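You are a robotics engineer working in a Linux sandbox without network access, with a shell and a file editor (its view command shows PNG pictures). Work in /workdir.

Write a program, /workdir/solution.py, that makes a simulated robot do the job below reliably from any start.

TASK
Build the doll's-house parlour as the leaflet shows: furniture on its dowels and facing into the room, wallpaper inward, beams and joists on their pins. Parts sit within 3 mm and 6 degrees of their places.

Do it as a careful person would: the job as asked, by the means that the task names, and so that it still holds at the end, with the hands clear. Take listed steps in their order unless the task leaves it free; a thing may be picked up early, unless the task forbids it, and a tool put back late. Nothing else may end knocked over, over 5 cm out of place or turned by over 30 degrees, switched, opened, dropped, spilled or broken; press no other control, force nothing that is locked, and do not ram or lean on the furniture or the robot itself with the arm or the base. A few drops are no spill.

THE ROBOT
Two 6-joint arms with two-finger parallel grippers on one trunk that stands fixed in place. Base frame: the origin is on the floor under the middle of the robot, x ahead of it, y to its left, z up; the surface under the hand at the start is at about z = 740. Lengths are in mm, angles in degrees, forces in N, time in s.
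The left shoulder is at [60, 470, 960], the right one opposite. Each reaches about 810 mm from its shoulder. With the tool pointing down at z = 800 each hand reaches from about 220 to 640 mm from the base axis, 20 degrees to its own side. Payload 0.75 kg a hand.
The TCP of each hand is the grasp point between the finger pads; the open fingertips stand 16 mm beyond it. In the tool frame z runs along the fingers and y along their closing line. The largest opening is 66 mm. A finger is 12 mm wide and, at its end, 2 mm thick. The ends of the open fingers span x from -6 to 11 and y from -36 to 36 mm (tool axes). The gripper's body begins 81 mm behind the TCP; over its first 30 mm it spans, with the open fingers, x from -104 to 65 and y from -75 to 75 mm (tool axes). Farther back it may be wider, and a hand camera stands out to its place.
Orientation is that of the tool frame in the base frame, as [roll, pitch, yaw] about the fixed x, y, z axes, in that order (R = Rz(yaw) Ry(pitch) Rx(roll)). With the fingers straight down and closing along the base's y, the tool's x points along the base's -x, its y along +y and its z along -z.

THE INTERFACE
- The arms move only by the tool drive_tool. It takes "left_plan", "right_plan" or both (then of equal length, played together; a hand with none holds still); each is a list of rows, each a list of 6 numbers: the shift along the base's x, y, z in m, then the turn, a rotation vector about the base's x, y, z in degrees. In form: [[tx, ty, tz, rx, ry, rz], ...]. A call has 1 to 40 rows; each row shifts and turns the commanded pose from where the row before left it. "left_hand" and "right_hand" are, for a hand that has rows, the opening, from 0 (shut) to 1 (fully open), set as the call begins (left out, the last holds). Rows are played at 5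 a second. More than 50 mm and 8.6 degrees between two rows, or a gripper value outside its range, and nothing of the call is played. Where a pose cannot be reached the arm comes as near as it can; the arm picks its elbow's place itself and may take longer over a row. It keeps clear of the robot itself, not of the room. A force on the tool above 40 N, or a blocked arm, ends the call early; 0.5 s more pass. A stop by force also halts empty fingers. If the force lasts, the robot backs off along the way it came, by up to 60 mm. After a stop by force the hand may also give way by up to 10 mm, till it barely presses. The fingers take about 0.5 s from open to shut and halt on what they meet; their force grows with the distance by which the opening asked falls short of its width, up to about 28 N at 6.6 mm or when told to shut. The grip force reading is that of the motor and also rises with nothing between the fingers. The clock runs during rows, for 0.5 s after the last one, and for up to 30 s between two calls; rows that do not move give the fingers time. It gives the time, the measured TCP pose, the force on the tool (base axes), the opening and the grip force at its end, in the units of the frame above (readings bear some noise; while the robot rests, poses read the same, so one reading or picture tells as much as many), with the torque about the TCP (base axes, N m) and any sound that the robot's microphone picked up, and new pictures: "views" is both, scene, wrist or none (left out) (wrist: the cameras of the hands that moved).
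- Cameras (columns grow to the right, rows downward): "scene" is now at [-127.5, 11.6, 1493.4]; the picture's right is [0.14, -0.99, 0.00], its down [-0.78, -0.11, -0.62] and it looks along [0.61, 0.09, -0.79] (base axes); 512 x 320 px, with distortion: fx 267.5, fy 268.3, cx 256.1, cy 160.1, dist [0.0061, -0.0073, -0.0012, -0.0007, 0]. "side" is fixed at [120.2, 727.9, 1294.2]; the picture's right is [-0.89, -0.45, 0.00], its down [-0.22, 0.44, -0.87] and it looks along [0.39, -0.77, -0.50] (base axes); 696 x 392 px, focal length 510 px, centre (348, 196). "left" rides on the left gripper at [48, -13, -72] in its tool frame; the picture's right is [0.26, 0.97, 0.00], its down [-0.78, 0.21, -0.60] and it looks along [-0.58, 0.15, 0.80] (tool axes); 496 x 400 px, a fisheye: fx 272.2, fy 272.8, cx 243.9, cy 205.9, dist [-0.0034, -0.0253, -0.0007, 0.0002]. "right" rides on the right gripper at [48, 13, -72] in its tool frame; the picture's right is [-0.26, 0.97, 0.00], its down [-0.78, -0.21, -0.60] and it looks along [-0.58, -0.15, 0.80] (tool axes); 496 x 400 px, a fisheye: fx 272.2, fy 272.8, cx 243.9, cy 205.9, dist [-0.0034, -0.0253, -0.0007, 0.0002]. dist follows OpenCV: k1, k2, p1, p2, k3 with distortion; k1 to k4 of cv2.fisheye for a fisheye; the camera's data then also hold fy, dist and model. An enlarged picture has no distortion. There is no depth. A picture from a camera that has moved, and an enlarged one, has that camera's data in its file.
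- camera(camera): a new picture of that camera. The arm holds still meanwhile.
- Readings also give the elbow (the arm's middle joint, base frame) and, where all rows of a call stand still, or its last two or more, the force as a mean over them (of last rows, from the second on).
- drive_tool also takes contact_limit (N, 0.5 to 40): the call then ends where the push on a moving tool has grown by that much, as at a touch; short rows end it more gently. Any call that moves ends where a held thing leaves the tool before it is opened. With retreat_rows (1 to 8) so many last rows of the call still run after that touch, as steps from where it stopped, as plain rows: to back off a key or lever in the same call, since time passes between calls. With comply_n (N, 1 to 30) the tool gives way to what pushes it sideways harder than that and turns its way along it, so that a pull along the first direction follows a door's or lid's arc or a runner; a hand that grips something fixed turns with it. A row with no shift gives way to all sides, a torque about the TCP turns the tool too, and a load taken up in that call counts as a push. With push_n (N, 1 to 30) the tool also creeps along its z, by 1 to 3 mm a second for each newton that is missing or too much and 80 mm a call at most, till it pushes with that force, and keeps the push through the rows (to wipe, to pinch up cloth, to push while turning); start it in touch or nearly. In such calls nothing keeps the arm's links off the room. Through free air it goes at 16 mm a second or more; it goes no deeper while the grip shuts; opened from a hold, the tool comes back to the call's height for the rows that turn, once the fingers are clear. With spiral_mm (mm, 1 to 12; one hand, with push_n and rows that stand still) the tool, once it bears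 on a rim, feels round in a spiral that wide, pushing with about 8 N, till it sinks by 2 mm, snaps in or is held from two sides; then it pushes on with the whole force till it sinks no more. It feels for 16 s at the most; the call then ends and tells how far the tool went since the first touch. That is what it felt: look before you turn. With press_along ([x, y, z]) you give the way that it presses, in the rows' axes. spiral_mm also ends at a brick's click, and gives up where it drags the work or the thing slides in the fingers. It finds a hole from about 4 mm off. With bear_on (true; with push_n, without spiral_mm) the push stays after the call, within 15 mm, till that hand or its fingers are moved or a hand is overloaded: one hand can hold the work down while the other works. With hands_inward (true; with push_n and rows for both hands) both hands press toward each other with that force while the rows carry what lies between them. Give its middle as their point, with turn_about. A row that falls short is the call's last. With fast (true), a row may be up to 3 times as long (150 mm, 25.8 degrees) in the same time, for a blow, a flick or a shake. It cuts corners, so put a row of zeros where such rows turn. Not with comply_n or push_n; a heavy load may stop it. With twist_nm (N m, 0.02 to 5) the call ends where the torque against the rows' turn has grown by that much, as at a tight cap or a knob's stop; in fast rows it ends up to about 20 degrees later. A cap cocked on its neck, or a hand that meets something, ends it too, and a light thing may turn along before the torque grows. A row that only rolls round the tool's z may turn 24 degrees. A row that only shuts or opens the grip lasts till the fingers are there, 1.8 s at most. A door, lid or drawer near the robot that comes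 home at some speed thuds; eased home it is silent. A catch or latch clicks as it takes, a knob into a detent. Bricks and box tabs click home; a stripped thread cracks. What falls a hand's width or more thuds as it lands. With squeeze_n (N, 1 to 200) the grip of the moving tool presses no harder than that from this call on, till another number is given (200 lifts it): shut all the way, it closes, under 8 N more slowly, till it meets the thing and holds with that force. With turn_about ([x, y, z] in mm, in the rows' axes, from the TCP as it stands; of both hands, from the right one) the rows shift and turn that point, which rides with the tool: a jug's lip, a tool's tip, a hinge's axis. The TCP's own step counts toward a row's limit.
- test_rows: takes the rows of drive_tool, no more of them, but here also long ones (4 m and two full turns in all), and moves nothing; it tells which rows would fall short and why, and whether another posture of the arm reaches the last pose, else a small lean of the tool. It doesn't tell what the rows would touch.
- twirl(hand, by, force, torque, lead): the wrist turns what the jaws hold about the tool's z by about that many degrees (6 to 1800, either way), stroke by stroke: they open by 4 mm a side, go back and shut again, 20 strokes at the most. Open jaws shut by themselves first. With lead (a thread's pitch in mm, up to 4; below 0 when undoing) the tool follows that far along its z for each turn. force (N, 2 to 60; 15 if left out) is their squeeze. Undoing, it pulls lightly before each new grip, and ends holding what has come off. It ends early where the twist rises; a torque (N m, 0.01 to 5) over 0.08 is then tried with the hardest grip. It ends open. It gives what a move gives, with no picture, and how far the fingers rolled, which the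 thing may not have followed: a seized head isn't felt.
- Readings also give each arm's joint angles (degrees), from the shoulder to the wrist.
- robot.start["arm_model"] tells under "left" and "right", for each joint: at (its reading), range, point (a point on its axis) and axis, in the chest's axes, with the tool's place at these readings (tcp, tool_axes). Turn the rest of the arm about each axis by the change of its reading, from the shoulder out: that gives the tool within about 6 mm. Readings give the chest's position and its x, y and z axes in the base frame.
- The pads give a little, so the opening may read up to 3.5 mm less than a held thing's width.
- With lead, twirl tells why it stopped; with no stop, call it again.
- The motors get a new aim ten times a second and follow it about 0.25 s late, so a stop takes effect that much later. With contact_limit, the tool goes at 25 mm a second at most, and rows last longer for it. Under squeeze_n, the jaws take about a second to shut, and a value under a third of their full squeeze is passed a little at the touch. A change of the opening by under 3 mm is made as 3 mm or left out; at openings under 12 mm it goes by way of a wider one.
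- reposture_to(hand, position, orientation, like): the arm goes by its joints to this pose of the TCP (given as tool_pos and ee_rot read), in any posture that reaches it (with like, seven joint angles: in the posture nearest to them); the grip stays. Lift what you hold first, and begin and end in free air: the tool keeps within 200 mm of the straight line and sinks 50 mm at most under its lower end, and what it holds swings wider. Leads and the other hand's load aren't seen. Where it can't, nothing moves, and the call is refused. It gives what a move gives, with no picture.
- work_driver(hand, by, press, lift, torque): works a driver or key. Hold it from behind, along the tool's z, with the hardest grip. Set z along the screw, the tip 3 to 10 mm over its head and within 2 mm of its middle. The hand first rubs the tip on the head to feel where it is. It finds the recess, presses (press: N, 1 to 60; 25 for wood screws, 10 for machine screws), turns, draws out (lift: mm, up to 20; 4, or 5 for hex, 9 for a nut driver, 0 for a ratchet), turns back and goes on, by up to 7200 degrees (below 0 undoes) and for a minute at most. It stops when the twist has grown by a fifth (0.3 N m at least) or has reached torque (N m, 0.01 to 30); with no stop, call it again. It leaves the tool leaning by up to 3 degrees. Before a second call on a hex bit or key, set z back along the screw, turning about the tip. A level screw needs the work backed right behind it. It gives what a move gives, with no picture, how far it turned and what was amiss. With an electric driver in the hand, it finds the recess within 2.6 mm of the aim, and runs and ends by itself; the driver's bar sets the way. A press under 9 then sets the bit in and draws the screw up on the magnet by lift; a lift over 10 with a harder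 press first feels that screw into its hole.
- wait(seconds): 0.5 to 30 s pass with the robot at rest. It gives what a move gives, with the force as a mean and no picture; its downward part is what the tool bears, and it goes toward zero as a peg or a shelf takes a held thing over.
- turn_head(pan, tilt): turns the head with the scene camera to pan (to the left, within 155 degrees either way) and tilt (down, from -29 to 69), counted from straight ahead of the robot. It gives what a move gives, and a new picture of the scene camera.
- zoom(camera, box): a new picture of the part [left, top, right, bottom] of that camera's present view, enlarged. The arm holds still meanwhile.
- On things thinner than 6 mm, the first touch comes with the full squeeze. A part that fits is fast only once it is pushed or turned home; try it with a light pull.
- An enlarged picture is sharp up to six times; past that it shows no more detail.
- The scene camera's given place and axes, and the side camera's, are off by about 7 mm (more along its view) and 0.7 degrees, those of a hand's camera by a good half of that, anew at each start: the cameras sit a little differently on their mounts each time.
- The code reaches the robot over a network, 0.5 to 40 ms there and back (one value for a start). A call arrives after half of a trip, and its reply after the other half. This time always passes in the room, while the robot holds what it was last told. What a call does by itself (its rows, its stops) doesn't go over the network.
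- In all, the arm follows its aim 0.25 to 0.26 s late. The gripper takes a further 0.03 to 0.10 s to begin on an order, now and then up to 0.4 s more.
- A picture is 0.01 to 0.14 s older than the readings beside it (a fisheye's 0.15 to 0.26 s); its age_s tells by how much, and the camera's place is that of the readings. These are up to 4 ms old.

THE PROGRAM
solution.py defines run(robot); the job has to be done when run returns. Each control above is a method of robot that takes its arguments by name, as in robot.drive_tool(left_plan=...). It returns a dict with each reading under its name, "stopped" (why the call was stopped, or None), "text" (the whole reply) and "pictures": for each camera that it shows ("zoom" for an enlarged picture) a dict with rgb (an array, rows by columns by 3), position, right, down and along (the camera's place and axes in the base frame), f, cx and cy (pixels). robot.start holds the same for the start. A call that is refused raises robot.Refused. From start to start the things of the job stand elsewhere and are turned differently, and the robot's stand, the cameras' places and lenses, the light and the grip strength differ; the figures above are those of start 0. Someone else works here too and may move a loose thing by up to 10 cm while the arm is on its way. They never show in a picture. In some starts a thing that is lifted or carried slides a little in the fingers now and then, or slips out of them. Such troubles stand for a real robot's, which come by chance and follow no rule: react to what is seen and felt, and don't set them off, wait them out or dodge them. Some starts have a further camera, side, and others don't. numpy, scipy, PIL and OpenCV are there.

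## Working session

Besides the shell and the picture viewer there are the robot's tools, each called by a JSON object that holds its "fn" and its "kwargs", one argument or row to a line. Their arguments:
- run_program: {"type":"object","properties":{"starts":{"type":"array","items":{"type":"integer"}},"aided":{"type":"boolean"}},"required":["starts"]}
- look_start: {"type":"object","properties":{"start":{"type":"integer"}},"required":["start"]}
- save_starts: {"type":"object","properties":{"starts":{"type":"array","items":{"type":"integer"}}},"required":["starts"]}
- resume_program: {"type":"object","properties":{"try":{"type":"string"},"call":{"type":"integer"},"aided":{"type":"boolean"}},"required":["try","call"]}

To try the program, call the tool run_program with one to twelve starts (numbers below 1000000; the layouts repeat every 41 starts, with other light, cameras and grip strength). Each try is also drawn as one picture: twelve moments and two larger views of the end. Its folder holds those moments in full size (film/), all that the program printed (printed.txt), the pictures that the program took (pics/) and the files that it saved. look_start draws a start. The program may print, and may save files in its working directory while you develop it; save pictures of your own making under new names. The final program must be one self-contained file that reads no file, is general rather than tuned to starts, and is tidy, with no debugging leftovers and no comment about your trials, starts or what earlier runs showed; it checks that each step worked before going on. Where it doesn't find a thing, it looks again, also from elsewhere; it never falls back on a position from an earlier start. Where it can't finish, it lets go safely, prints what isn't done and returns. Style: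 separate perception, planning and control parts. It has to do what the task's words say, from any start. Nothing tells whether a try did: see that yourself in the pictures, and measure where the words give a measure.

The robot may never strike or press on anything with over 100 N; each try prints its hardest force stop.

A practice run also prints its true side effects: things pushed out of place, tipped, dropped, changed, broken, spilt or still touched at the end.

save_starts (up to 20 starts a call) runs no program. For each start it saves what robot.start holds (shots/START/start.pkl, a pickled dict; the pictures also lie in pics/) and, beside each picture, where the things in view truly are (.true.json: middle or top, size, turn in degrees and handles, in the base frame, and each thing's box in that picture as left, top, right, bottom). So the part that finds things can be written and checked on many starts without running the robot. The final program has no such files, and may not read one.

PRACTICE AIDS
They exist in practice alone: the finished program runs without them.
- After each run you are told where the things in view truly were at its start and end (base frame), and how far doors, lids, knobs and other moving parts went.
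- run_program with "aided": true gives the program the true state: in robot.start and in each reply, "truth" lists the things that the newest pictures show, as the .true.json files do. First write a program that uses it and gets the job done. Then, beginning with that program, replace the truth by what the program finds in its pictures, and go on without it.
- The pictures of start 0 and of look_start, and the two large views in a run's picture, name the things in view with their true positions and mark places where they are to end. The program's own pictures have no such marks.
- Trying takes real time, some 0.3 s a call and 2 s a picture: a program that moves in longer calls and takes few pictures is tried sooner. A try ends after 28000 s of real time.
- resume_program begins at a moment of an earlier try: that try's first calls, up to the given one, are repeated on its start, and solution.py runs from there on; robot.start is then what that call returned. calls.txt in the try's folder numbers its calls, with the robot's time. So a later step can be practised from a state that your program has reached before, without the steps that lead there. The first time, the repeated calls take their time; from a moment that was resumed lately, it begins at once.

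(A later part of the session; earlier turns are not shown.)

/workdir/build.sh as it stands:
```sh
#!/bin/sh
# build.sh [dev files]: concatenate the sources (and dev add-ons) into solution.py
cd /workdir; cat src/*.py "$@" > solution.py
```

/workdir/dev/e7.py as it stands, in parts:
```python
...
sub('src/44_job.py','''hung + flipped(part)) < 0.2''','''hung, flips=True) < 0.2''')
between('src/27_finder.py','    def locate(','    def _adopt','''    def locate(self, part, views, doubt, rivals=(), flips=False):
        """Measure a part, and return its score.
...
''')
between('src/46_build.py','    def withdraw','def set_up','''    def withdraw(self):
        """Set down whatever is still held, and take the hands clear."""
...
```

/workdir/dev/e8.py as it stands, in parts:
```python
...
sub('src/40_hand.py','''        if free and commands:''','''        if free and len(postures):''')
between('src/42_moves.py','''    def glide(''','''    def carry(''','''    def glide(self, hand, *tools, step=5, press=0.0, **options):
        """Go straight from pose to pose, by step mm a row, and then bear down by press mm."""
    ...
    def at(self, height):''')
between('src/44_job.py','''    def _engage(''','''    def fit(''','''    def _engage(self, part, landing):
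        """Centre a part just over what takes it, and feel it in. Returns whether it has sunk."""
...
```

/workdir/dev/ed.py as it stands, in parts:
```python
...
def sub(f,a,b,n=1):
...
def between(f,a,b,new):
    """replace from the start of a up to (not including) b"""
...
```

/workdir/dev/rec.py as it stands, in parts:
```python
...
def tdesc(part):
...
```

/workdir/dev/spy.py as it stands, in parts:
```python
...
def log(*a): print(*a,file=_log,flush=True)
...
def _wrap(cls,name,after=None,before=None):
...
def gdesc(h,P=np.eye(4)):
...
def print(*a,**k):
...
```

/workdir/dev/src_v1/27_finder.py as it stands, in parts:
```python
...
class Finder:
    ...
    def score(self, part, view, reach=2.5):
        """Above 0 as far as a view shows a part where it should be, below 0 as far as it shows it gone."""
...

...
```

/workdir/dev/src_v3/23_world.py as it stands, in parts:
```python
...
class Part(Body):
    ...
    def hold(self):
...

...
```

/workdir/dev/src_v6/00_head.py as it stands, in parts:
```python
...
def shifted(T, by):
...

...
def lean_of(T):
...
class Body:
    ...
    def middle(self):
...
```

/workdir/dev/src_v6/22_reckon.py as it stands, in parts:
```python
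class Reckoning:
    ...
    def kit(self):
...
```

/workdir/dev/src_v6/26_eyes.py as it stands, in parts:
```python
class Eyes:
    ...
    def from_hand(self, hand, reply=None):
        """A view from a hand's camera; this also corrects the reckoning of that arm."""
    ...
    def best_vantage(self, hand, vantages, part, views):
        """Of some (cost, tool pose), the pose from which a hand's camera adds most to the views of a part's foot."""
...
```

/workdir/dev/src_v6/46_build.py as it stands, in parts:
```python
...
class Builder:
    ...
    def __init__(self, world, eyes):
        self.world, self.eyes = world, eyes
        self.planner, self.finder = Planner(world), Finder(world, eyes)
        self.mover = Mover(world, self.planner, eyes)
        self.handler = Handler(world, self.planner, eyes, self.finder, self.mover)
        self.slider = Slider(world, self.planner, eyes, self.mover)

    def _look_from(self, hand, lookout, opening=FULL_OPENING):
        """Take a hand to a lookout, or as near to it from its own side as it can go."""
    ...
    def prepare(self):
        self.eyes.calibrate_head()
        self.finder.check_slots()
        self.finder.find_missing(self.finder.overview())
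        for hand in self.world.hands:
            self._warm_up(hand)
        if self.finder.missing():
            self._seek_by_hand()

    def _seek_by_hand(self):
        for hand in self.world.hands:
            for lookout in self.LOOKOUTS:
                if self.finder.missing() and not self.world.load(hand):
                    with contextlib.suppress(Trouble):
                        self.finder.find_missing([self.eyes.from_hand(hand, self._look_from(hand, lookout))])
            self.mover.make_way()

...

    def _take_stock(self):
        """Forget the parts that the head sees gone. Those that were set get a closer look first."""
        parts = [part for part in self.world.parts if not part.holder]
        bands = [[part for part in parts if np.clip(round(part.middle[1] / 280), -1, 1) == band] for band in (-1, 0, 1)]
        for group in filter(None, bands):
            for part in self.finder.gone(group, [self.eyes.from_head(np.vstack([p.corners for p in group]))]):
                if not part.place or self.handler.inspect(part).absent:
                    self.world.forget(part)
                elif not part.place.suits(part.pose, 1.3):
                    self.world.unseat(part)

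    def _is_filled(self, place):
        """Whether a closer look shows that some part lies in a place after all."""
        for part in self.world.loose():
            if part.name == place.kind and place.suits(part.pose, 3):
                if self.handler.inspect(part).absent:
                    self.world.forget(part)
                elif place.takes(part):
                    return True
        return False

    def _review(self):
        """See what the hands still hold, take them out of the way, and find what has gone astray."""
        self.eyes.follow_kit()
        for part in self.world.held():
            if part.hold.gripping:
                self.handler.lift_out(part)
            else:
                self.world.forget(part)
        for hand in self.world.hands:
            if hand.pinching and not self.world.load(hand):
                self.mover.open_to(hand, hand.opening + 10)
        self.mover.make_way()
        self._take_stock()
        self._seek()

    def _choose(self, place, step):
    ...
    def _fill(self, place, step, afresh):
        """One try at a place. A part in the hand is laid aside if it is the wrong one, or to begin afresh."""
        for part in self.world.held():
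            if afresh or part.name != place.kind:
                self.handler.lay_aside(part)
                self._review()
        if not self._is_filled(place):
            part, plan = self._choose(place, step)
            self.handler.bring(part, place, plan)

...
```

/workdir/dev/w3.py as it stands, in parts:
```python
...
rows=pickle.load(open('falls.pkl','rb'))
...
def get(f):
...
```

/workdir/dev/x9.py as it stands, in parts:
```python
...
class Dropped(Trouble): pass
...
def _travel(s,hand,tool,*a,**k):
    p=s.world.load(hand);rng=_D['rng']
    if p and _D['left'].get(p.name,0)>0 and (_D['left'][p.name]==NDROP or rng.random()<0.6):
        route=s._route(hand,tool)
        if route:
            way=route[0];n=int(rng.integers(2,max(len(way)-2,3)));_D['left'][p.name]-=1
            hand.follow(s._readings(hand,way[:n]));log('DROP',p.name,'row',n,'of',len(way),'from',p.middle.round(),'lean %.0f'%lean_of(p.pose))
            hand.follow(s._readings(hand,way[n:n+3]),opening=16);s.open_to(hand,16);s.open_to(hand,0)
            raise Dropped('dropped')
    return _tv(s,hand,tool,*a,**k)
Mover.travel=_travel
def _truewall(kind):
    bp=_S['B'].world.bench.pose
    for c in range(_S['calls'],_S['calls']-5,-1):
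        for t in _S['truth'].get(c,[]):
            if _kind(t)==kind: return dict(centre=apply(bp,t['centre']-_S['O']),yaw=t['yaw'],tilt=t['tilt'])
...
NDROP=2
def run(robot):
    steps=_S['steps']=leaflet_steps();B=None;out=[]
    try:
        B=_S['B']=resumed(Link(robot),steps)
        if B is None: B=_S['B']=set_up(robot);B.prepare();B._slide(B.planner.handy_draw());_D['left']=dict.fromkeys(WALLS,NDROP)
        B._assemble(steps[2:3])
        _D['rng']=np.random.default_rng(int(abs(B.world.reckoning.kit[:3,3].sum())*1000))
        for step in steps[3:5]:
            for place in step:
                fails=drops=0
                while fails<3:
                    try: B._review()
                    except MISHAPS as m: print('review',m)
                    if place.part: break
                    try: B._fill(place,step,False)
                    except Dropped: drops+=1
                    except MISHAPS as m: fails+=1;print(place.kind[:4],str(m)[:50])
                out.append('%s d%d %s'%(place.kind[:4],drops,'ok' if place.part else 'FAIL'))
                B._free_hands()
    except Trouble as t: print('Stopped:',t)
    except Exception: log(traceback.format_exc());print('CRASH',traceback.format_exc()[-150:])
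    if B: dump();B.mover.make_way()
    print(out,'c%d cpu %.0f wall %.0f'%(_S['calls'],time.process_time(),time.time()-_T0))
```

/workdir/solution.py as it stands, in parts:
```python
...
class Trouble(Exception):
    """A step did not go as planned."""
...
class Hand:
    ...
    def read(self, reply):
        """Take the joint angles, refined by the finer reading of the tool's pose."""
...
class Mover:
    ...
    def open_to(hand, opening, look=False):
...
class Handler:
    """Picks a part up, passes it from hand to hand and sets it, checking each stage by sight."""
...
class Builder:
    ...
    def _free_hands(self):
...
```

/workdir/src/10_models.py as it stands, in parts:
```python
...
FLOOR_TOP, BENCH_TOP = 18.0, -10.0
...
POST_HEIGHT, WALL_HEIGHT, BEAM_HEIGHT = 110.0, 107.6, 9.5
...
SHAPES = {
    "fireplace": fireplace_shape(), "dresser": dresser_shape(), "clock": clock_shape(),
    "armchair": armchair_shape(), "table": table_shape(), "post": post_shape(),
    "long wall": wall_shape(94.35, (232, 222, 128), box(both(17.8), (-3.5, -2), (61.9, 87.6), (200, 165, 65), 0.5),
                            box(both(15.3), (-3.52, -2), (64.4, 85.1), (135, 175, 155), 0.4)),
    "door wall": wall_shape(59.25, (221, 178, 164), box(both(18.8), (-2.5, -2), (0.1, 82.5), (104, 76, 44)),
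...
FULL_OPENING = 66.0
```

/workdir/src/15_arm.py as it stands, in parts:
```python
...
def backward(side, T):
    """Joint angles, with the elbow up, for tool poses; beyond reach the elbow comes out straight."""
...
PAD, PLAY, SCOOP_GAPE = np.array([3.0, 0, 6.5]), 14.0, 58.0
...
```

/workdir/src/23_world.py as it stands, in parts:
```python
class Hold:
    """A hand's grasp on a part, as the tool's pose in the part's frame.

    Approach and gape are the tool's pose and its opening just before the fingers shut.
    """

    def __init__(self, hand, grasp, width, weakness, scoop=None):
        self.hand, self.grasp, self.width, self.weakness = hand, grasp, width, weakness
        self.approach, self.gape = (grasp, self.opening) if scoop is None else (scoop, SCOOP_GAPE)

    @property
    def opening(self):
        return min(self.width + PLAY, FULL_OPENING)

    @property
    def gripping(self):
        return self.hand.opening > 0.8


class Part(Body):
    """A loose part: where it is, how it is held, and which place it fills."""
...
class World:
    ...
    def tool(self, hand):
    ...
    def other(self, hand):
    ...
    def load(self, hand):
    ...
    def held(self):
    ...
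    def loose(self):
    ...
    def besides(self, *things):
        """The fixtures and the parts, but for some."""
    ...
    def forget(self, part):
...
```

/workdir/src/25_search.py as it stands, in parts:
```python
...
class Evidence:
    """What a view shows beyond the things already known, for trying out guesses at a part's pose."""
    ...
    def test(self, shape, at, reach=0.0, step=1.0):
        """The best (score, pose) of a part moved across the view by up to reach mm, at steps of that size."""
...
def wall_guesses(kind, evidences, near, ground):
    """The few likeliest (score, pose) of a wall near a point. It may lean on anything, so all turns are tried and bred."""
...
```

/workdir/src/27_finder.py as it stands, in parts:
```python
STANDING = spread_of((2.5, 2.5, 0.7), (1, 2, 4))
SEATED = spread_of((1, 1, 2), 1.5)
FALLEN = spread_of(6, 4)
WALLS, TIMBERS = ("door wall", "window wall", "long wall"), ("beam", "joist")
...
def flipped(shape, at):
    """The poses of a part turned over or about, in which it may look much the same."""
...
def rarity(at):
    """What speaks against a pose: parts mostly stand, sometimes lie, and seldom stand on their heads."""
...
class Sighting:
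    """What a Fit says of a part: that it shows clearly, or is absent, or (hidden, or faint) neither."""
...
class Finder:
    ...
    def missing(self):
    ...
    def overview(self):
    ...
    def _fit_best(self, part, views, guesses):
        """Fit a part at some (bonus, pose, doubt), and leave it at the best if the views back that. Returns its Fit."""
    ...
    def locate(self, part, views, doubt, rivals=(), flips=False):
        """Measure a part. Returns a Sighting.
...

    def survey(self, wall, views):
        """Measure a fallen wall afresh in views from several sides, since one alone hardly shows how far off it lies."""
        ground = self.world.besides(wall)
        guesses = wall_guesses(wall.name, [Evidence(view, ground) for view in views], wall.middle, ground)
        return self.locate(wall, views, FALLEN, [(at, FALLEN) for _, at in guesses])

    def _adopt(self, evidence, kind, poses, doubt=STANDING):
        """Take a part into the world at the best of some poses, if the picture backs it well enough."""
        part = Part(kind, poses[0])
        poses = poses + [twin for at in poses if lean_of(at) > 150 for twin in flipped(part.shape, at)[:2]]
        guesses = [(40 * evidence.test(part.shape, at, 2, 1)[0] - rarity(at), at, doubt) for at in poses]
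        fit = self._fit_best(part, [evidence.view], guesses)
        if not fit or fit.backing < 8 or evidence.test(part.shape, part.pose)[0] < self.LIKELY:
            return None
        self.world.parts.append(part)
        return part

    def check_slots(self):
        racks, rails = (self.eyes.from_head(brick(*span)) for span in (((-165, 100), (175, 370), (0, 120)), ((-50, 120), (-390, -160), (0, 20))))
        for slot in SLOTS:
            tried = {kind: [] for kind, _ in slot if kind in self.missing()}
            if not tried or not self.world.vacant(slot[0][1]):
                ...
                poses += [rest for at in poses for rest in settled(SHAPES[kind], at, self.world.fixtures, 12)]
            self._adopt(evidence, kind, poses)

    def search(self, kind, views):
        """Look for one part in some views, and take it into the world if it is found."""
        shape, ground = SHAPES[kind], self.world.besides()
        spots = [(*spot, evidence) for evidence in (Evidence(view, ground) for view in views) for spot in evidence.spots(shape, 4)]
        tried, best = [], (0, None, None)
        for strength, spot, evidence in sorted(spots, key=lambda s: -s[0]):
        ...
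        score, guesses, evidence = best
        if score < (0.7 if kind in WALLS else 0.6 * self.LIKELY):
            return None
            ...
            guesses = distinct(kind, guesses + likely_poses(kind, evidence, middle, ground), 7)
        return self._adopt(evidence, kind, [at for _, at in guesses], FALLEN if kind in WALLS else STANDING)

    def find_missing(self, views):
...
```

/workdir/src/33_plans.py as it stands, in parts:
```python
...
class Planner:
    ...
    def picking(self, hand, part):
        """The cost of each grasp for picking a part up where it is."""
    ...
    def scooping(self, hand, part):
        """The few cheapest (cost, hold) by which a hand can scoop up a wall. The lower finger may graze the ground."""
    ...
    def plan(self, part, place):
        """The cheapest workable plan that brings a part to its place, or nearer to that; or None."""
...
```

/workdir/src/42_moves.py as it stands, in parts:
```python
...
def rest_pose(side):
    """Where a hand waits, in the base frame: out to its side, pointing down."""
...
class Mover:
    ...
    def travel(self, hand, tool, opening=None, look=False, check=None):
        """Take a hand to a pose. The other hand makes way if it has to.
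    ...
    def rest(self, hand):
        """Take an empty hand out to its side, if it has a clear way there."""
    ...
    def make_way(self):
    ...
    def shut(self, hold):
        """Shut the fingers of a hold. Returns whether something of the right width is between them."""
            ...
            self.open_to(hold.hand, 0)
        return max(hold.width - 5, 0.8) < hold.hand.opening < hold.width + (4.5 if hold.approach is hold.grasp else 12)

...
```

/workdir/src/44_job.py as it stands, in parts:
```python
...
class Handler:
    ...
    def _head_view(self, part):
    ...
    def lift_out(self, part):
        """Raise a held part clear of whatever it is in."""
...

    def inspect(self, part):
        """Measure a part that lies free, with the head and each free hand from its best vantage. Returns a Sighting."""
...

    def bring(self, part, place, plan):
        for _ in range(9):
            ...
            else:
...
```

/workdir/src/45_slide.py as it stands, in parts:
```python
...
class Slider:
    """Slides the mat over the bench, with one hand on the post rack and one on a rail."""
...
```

```bash
cd /workdir; python3 - <<'EOF'
import sys;sys.path.insert(0,'dev')
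from ed import *
f='src/27_finder.py'
between(f,'    def survey(self, wall, views):','    def check_slots(self):','''    def survey(self, wall, views):
        """Measure a fallen wall in views from several sides, as one hardly shows how far off it lies. Returns whether it shows."""
        ground = self.world.besides(wall)
        evidences = [Evidence(view, ground) for view in views]
        self.locate(wall, views, FALLEN, [(at, FALLEN) for _, at in wall_guesses(wall.name, evidences, wall.middle, ground)])
        return sum(evidence.test(wall.shape, wall.pose)[0] for evidence in evidences) > self.SURE

    def _adopt(self, evidence, kind, poses, doubt, least):
        """Take a part into the world at the best of some poses, if the picture gives it at least some score."""
        part = Part(kind, poses[0])
        poses = poses + [twin for at in poses if lean_of(at) > 150 for twin in flipped(part.shape, at)[:2]]
        guesses = [(40 * evidence.test(part.shape, at, 2, 1)[0] - rarity(at), at, doubt) for at in poses]
        fit = self._fit_best(part, [evidence.view], guesses)
        if not fit or fit.backing < 8 or evidence.test(part.shape, part.pose)[0] < least:
            return None
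        self.world.parts.append(part)
        return part

''')
sub(f,'            self._adopt(evidence, kind, poses)\n','            self._adopt(evidence, kind, poses, STANDING, self.LIKELY)\n')
sub(f,'''        shape, ground = SHAPES[kind], self.world.besides()
        spots =''','''        shape, ground = SHAPES[kind], self.world.besides()
        doubt, least = (FALLEN, 2 * self.LIKELY) if kind in WALLS else (STANDING, self.LIKELY)
        spots =''')
sub(f,'score < (0.7 if kind in WALLS else 0.6 * self.LIKELY)','score < 0.6 * least')
sub(f,'[at for _, at in guesses], FALLEN if kind in WALLS else STANDING)','[at for _, at in guesses], doubt, least)')
f='src/44_job.py'
between(f,'    def inspect(self, part):','    def bring(','''    def _views_of(self, part):
        """Views of a part that lies free: from the head, and from the best vantage of each free hand."""
        world, views = self.world, [self._head_view(part)]
        for hand in world.hands:
            vantages = [] if world.load(hand) else self.planner.vantages(hand, part.middle, [world.tool(world.other(hand))])
            if vantages:
                with contextlib.suppress(Trouble):
                    vantage = self.eyes.best_vantage(hand, vantages, part, views)
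                    views.append(self.eyes.from_hand(hand, self.mover.travel(hand, vantage, FULL_OPENING, look=True)))
                    self.mover.rest(hand)
        return views

    def inspect(self, part):
        """Take a close look at a part that lies free. Returns a Sighting."""
        return self.finder.locate(part, self._views_of(part), SEATED, [(part.pose, 3 * SEATED + STANDING)])

    def survey(self, wall):
        """Measure a fallen wall from all sides, and forget it unless it shows."""
        if not self.finder.survey(wall, self._views_of(wall)):
            self.world.forget(wall)

''')
f='src/46_build.py'
sub(f,'''        self.slider = Slider(world, self.planner, eyes, self.mover)
''','''        self.slider = Slider(world, self.planner, eyes, self.mover)
        self.unfound = []
''')
between(f,'    def _seek_by_hand(self):','    def _take_stock(self):','''    def _search(self, views):
        for part in self.finder.find_missing(views):
            if part.name in WALLS:
                self.handler.survey(part)

    def _seek_by_hand(self):
        for hand in self.world.hands:
            for lookout in self.LOOKOUTS:
                if self.finder.missing() and not self.world.load(hand):
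                    with contextlib.suppress(Trouble):
                        self._search([self.eyes.from_hand(hand, self._look_from(hand, lookout))])
            self.mover.make_way()
        self.unfound = self.finder.missing()

    def _seek(self, dropped):
        """Look for what is missing: with the head, under where a wall was dropped, and for what is newly lost, by hand."""
        if self.finder.missing():
            self.finder.check_slots()
            self._search(self.finder.overview())
        for part in dropped:
            if part.name in WALLS and part.name in self.finder.missing():
                wall = Part(part.name, shifted(part.pose, (FLOOR_TOP + WALL_HEIGHT / 2 - part.middle[2]) * Z))
                self.world.parts.append(wall)
                self.handler.survey(wall)
        if self.finder.missing() != self.unfound:
            self._seek_by_hand()

''')
sub(f,'''        for part in self.world.held():
            if part.hold.gripping:
                self.handler.lift_out(part)
            else:
                self.world.forget(part)
''','''        dropped = [part for part in self.world.held() if not part.hold.gripping]
        for part in dropped:
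            self.world.forget(part)
        for part in self.world.held():
            self.handler.lift_out(part)
''')
sub(f,'''        self._take_stock()
        self._seek()
''','''        for part in self.world.loose():
            if part.name in WALLS and lean_of(part.pose) > 8:
                self.handler.survey(part)
        self._take_stock()
        self._seek(dropped)
''')
sub(f,'''                self._review()
        if not self._is_filled(place):''','''                self._review()
        if afresh and place.kind in self.finder.missing():
            self._seek_by_hand()
        if not self._is_filled(place):''')
sub(f,'''        if self.finder.missing():
            self._seek_by_hand()

    def _search''','''        self._seek_by_hand()

    def _search''')
f='src/23_world.py'
sub(f,'''    Approach and gape are the tool's pose and its opening just before the fingers shut.
    """''','''    Approach and gape are the tool's pose and its opening just before the fingers shut,
    and play is by how much the shut fingers may stand wider than the part.
    """''')
sub(f,'self.approach, self.gape = (grasp, self.opening) if scoop is None else (scoop, SCOOP_GAPE)','self.approach, self.gape, self.play = (grasp, self.opening, 4.5) if scoop is None else (scoop, SCOOP_GAPE, 12)')
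sub('src/42_moves.py','hold.width + (4.5 if hold.approach is hold.grasp else 12)','hold.width + hold.play')
EOF
python3 dev/chk.py; cat dev/spy.py | head -80
```

```text
undefined set()
unused ['_', '_reply', 'ps', 'truth_parts']

# ---------------- development aids ----------------
import sys,pickle,time,os,traceback
np.set_printoptions(precision=2,suppress=True,linewidth=190)
OVERLAYS=os.path.exists('/workdir/dev/overlays')
_log=open('log.txt','w');_S={'n':0,'t':0,'calls':0};os.makedirs('ov',exist_ok=True)
def log(*a): print(*a,file=_log,flush=True)
KINDS={'fireplace':'fireplace','dresser':'dresser','clock':'clock','armchair':'armchair','table':'table','post':'post','long wall':'long wall','door':'door wall','window':'window wall','beam':'beam','joist':'joist'}
def _draw(view,outs):
    im=(255*(view.rgb[...,::-1].clip(0,255)/255)**.6).astype(np.uint8);im=cv2.resize(im,None,fx=1.5,fy=1.5,interpolation=cv2.INTER_CUBIC)
    for o in outs:
        if not len(o): continue
        o.search(4);pl,su=o.match(np.zeros(len(o)),0.8)
        for q,s in zip(o.pixels,su): cv2.circle(im,tuple(np.rint(((q+.5)*1.5-.5)*4).astype(int)),3,(0,255,0) if s>0.08 else (0,0,255),-1,cv2.LINE_AA,2)
    return im
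def _safe(f,*a,**k):
    try: return f(*a,**k)
    except Exception: log('SPYERR',traceback.format_exc()[-300:])
def _wrap(cls,name,after=None,before=None):
    f=getattr(cls,name)
    def g(*a,**k):
        st=_safe(before,*a,**k) if before else None
        r=f(*a,**k)
        if after: _safe(after,r,st,*a,**k)
        return r
    setattr(cls,name,g)
def _call(r,st,s,control,**k):
    _S['t']=r.get('time',_S['t']);_S['calls']+=1;_S['last']=r
    x=[l for l in r['text'].split('\n') if not any(l.startswith(p) for p in('time','left_','right_','left joints','right joints','chest','head pan'))]
    if control=='drive_tool' and any('pic' not in l for l in x): log('   TEXT',[l for l in x if 'pic' not in l])
_wrap(Link,'call',_call)
def _fh(r,st,s,h,*a,**k):
    d=gap(st,s.world.tool(h));sd=np.sqrt(np.diag(r.doubt))
    if np.abs(d[:3]).max()>1.2 or sd[:3].max()>.45: log('    look',h.name[0],d,'sd',sd)
_wrap(Eyes,'from_hand',_fh,lambda s,h,*a,**k:s.world.tool(h))
def _ms(f,st,s,part,views,guesses):
    _S['n']+=1;n=_S['n']
    log('   fit#%d'%n,part.name,'held' if part.holder else 'free','d',gap(st,part.pose).round(1),f and ('sh %.2f b%.0f'%(f.share,f.backing),np.round(f.counts).astype(int).tolist()),'at',part.pose[:3,3].round(1),'lean %.1f yaw %.1f'%(lean_of(part.pose),yaw_of(part.pose)),globals().get('tdesc',lambda p:'')(part))
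    if not OVERLAYS: return
    ims=[_draw(v,[s.eyes._outline(v,part)]) for v in views];H=max(i.shape[0] for i in ims)
    cv2.imwrite('ov/%03d.jpg'%n,np.hstack([np.pad(i,((0,H-i.shape[0]),(0,0),(0,0))) for i in ims]),[1,88])
_wrap(Finder,'_fit_best',_ms,lambda s,part,*a,**k:part.pose)
_wrap(Mover,'travel',lambda r,st,s,h,T,*a,**k:log('  travel',h.name[0],'err',gap(T,s.world.tool(h)),'q',h.q.round(),'t %.0f c%d'%(_S['t'],_S['calls'])))
_wrap(Mover,'glide',lambda r,st,s,h,*T,**k:log('  glide',h.name[0],'by',gap(st,T[-1])[:3].round(1),'err',gap(T[-1],s.world.tool(h)).round(1),'F',_F(h),'op',h.opening),lambda s,h,*a,**k:s.world.tool(h))
_wrap(Eyes,'follow_kit',lambda r,st,s:log('  KIT',r,'moved',gap(st,inverse(s.world.bench.pose))[[0,1,5]],'at',twist_of(inverse(s.world.bench.pose),np.zeros(3))[[0,1,5]],'F',*map(_F,s.world.hands),'c%d'%_S['calls']),lambda s:inverse(s.world.bench.pose))
_wrap(Slider,'slide',lambda r,st,s,d:log('SLID c%d'%_S['calls']),lambda s,d:(dump(),log('SLIDE MAT',d,'c%d'%_S['calls'])))
_wrap(Slider,'_take',lambda r,st,s,h:log(' took',gdesc(h),h.hand.opening,'c%d'%_S['calls']))
def _F(h): return np.round(_S['last'].get(h.name+'_contact_force',0))
_wrap(Handler,'_close_on',lambda r,st,s,p,h:log(' closed',h.hand.name,round(h.width,1),h.hand.opening,'c%d'%_S['calls']))
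def gdesc(h,P=np.eye(4)):
    T=P@h.grasp;z=T[:3,2];return '%s%s w%.0f at%s tilt%.0f az%.0f'%('SCOOP '*int(h.gape!=h.opening),h.hand.name[0],h.width,apply(h.grasp,PAD).round().astype(int),np.degrees(np.arccos(-z[2])),np.degrees(np.arctan2(z[1],z[0])))
_wrap(Planner,'plan',lambda r,st,s,p,pl:log(' plan',p.name,r and '%.1f %s %s'%(r.cost,[gdesc(h,p.pose if k==0 else pl.pose) for k,h in enumerate(r.holds)],'' if r.place is pl else 'PARK %s'%r.place.pose[:3,3]),'%.1fs'%(time.time()-st)),lambda *a:time.time())
_wrap(Handler,'fit',lambda r,st,s,p,pl:log(' FITTED',p.name,(p.pose[:3,3]-pl.pose[:3,3]),'lean %.1f'%lean_of(p.pose),'t %.0f c%d'%(_S['t'],_S['calls'])),lambda s,p,pl:(dump(),log(' fit',p.name,pl.pose[:3,3],'c%d'%_S['calls'])))
_wrap(Handler,'_engage',lambda r,st,s,p,L:log(' ENGAGE',p.name,r,gap(L.seat,p.pose),'e%d'%L.early,'c%d'%_S['calls']))
_wrap(Handler,'_lower',lambda r,st,s,p,L:log(' LOWER',p.name,r,gap(L.seat,p.pose),'c%d'%_S['calls']))
_wrap(Mover,'circle',lambda r,st,s,p,at,rad:log('  CIRCLE',rad,'from',st,'to',gap(at,p.pose)[:3]),lambda s,p,at,rad:gap(at,p.pose)[:3])
_wrap(Finder,'gone',lambda r,st,s,ps,v:r and log('  GONE',[(p.name,p.middle.round()) for p in r]))
_wrap(Finder,'search',lambda r,st,s,k,v:log(' SEARCH',k,r and (r.middle.round(1),'lean %.0f yaw %.0f'%(lean_of(r.pose),yaw_of(r.pose))),'c%d'%_S['calls']))
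_wrap(Builder,'_fill',None,lambda s,pl,step,afresh:(dump(),log('PART',pl.kind,'c%d'%_S['calls'],'cpu %.0f wall %.0f'%(time.process_time(),time.time()-_T0))))
_wrap(Handler,'inspect',lambda r,st,s,p:log(' INSPECT',p.name,r.__dict__,p.pose[:3,3],'c%d'%_S['calls']))
_wrap(Builder,'_review',None,lambda s:(dump(),log('REVIEW','c%d'%_S['calls'])))
def _rt(r,st,s,h,T,*a):
    if r is None: log('  NO ROUTE',h.name)
    else: log('  route',h.name[0],len(r[1]),'rows clear',r[1][::max(len(r[1])//12,1)].round().astype(int),'%.1fs'%(time.time()-st))
_wrap(Mover,'_route',_rt,lambda *a:time.time())
_T0=time.time();_print=print
def print(*a,**k):
    _print(*a,**k)
    if 'file' not in k: _print('PRINT',*a,file=_log,flush=True)
    if 'file' not in k and sys.exc_info()[0] not in (None,Trouble): log(traceback.format_exc())
def truth_parts(truth):
    w=min((t for t in truth if 'post' in t['name']),key=lambda t:t['centre'][1]);O=np.array([w['centre'][0]+145,w['centre'][1]-194,750.]);out=[]
    for t in truth:
        k=next(v for n,v in KINDS.items() if n in t['name']);R=turn(t['yaw']*Z)
        out.append(Part(k,pose(np.array(t['centre'])-O-R@SHAPES[k].middle,R)))
    return out

def dump():
    os.makedirs('st',exist_ok=True);pickle.dump(pack(_S['B'],_S['steps']),open('st/%d.pkl'%_S['calls'],'wb'))
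def resumed(link,steps):
```

```bash
cd /workdir/dev; cat > w11.py <<'EOF'
from w3 import *
def one(k):
    r,B,steps,views,close=get(rows[k]);kind,t=r['kind'],r['truth']
    if t['centre'][2]<-100 or k in (2,6,7,14,18,20): return ''
    B.eyes.from_head=lambda pts:close;p=B.finder.search(kind,views)
    if not p: return '%d none'%k
    p.pose=shifted(p.pose,t['centre']-p.middle);place=next(q for s in steps for q in s if q.kind==kind)
    for h in B.world.hands: h.q=backward(h.side,rest_pose(h.side));h.opening=66
    B.planner.failures={h:[] for h in B.world.hands}
    t0=time.time();pl=B.planner.plan(p,place)
    n=[len(B.planner.scooping(h,p)) for h in B.world.hands];m=[np.isfinite(B.planner.picking(h,p)).sum() for h in B.world.hands]
    return '%2d %-11s at %s lean %.0f kit %s scoops %s picks %s %s t%.0f'%(k,kind,p.middle.round(),lean_of(p.pose),B.world.reckoning.kit[:2,3].round(),n,list(map(int,m)),pl and '%.1f %s'%(pl.cost,[('S' if h.play>5 else '')+gdesc(h,p.pose if i==0 else place.pose) for i,h in enumerate(pl.holds)]),time.time()-t0)
if __name__=='__main__':
    with Pool(2) as P:
        for o in P.imap(one,[int(a) for a in sys.argv[1:]] or range(len(rows))):
            if o: print(o)
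EOF
OMP_NUM_THREADS=1 python3 w11.py
```

```text
 0 long wall   at [170. 128.  -1.] lean 95 kit [473.  17.] scoops [0, 0] picks [0, 0] None t5
 1 window wall at [ 43. 264.  20.] lean 90 kit [472.  17.] scoops [6, 0] picks [0, 0] 17.9 ['Sl w4 at[-61   0  99] tilt90 az-66', 'r w4 at[52  0 10] tilt180 az180', 'l w4 at[36  0 90] tilt20 az0'] t6
 3 door wall   at [-86. 257.  18.] lean 91 kit [473.  16.] scoops [6, 0] picks [0, 0] 11.7 ['Sl w4 at[50  0  2] tilt89 az41', 'r w4 at[ 0  0 99] tilt20 az-0'] t6
 4 door wall   at [-39. 192.  14.] lean 90 kit [473.  16.] scoops [6, 0] picks [0, 0] 9.4 ['Sl w4 at[-57   0  60] tilt77 az-84', 'r w4 at[ 0  0 99] tilt20 az-0'] t4
 5 long wall   at [-86. 204.  47.] lean 55 kit [ 456. -134.] scoops [6, 0] picks [114, 0] 8.3 ['l w4 at[-87   0  47] tilt67 az-103', 'r w4 at[26  0 99] tilt40 az90'] t6
 9 long wall   at [  4. 270.  53.] lean 10 kit [528. -33.] scoops [6, 0] picks [1661, 0] 13.4 ['l w4 at[-83   0  97] tilt80 az-78'] t1
10 long wall   at [ 30. 271.  21.] lean 88 kit [528. -33.] scoops [6, 0] picks [0, 0] 15.9 ['Sl w4 at[-92   0  60] tilt90 az-86', 'r w4 at[26  0 99] tilt80 az90'] t1
11 window wall at [-167.  -94.   14.] lean 89 kit [527. -33.] scoops [5, 6] picks [0, 65] 12.3 ['Sr w4 at[-57   0  22] tilt79 az76', 'l w4 at[32  0 99] tilt40 az0'] t3
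12 door wall   at [ 21. 245.  26.] lean 88 kit [528. -33.] scoops [6, 0] picks [0, 0] 11.0 ['Sl w4 at[-38   0   2] tilt92 az26', 'r w4 at[ 0  0 99] tilt30 az-0'] t3
15 long wall   at [177. 206.  -2.] lean 98 kit [529.  21.] scoops [0, 0] picks [0, 0] None t1
16 window wall at [-3. 64. 25.] lean 90 kit [557. -32.] scoops [0, 0] picks [0, 0] None t1
17 door wall   at [-85. 149.  32.] lean 55 kit [557. -31.] scoops [6, 6] picks [0, 469] 8.0 ['r w4 at[36  0 83] tilt60 az82'] t1
19 long wall   at [-105.  120.   42.] lean 42 kit [ 475. -131.] scoops [6, 6] picks [0, 274] 5.4 ['r w4 at[39  0 99] tilt50 az126'] t3
21 long wall   at [-116.  119.   30.] lean 60 kit [ 477. -131.] scoops [6, 6] picks [0, 22] 10.4 ['Sl w4 at[-92   0  60] tilt86 az-126', 'r w4 at[26  0 99] tilt40 az90'] t2
22 long wall   at [177. 216.  -1.] lean 93 kit [470. -81.] scoops [0, 0] picks [0, 0] None t1
23 window wall at [158. 213.  11.] lean 99 kit [470. -82.] scoops [1, 0] picks [0, 0] 20.9 ['Sl w4 at[26  0  2] tilt83 az-69', 'r w4 at[  8   0 105] tilt50 az0'] t2
24 door wall   at [-75.  14.  21.] lean 86 kit [469. -82.] scoops [3, 5] picks [0, 0] 11.7 ['Sl w4 at[-38   0   2] tilt94 az-35', 'r w4 at[ 0  0 99] tilt20 az-0'] t3
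25 long wall   at [177. -38.  46.] lean 89 kit [509.  22.] scoops [0, 0] picks [0, 0] None t1
```

```bash
cd /workdir; python3 - <<'EOF'
s=open('dev/x9.py').read()
s=s.replace("""    if p and _D['left'].get(p.name,0)>0 and (_D['left'][p.name]==NDROP or rng.random()<0.6):""","""    if p and _D['left'].get(p.name,0)>0 and rng.random()<0.6:""")
s=s.replace("""def _truewall(kind):""","""_en=Handler._engage
def _engage(s,p,L):
    if _D['left'].get(p.name,0)>0:
        _D['left'][p.name]-=1;hand=p.holder
        if _D['rng'].random()<0.6: _en(s,p,L)
        log('DROP',p.name,'engage from',p.middle.round());s.mover.open_to(hand,16);s.mover.open_to(hand,0)
        raise Dropped('dropped')
    return _en(s,p,L)
Handler._engage=_engage
_wrap(Finder,'survey',lambda r,st,s,p,v:log(' SURVEY',p.name,r,len(v),p.middle.round(),tdesc(p),'c%d'%_S['calls']))
def _truewall(kind):""")
s=s.replace("NDROP=2","NDROP=1").replace("while fails<3:","while fails<3 and time.time()-_T0<1500:")
s=s.replace("""                B._free_hands()
""","""                B._free_hands()
                if not place.part and place.kind in B.finder.missing(): raise Trouble('lost')
""")
open('dev/x9.py','w').write(s)
EOF
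sed -n 80,100p dev/spy.py; cat dev/resume.txt; ls dev/origin.txt dev/overlays; ./build.sh dev/spy.py dev/state.py dev/rec.py dev/x9.py; python3 -m py_compile solution.py; cp -r src dev/src_v7
```

```text
def resumed(link,steps):
    if 'arm_model' in link.robot.start and link.robot.start.get('time',1)==0: return None
    run_,call=open('/workdir/dev/resume.txt').read().split();_S['calls']=int(call)
    return unpack(pickle.load(open('/workdir/runs/%s/st/%s.pkl'%(run_,call),'rb')),link,steps)
_ot=Mover.open_to
def _ot2(hand,opening,*a,**k):
    r=_ot(hand,opening,*a,**k);log('  open',hand.name[0],round(opening,1),'->',hand.opening,'grip',r[hand.name+'_gripper_force'],'F',_F(hand));return r
Mover.open_to=staticmethod(_ot2)
def _w(r,st,s,p,*a,**k):
    g=inverse(p.hold.grasp);d=gap(pose(apply(st,apply(inverse(st),PAD)),st[:3,:3]),pose(apply(g,apply(inverse(st),PAD)),g[:3,:3]))
    if np.linalg.norm(d[:3])>2.5 or np.linalg.norm(d[3:])>4: log('  SLIDE',p.name,'tool axes',d,'down',s.world.tool(p.holder)[2,:3]*-1,'c%d'%_S['calls'])
_wrap(Handler,'watch',_w,lambda s,p,*a,**k:inverse(p.hold.grasp))
_wrap(Handler,'lay_aside',None,lambda s,p:(dump(),log(' LAY ASIDE',p.name,'c%d'%_S['calls'])))
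038_start56 80
dev/overlays
ls: cannot access 'dev/origin.txt': No such file or directory
```

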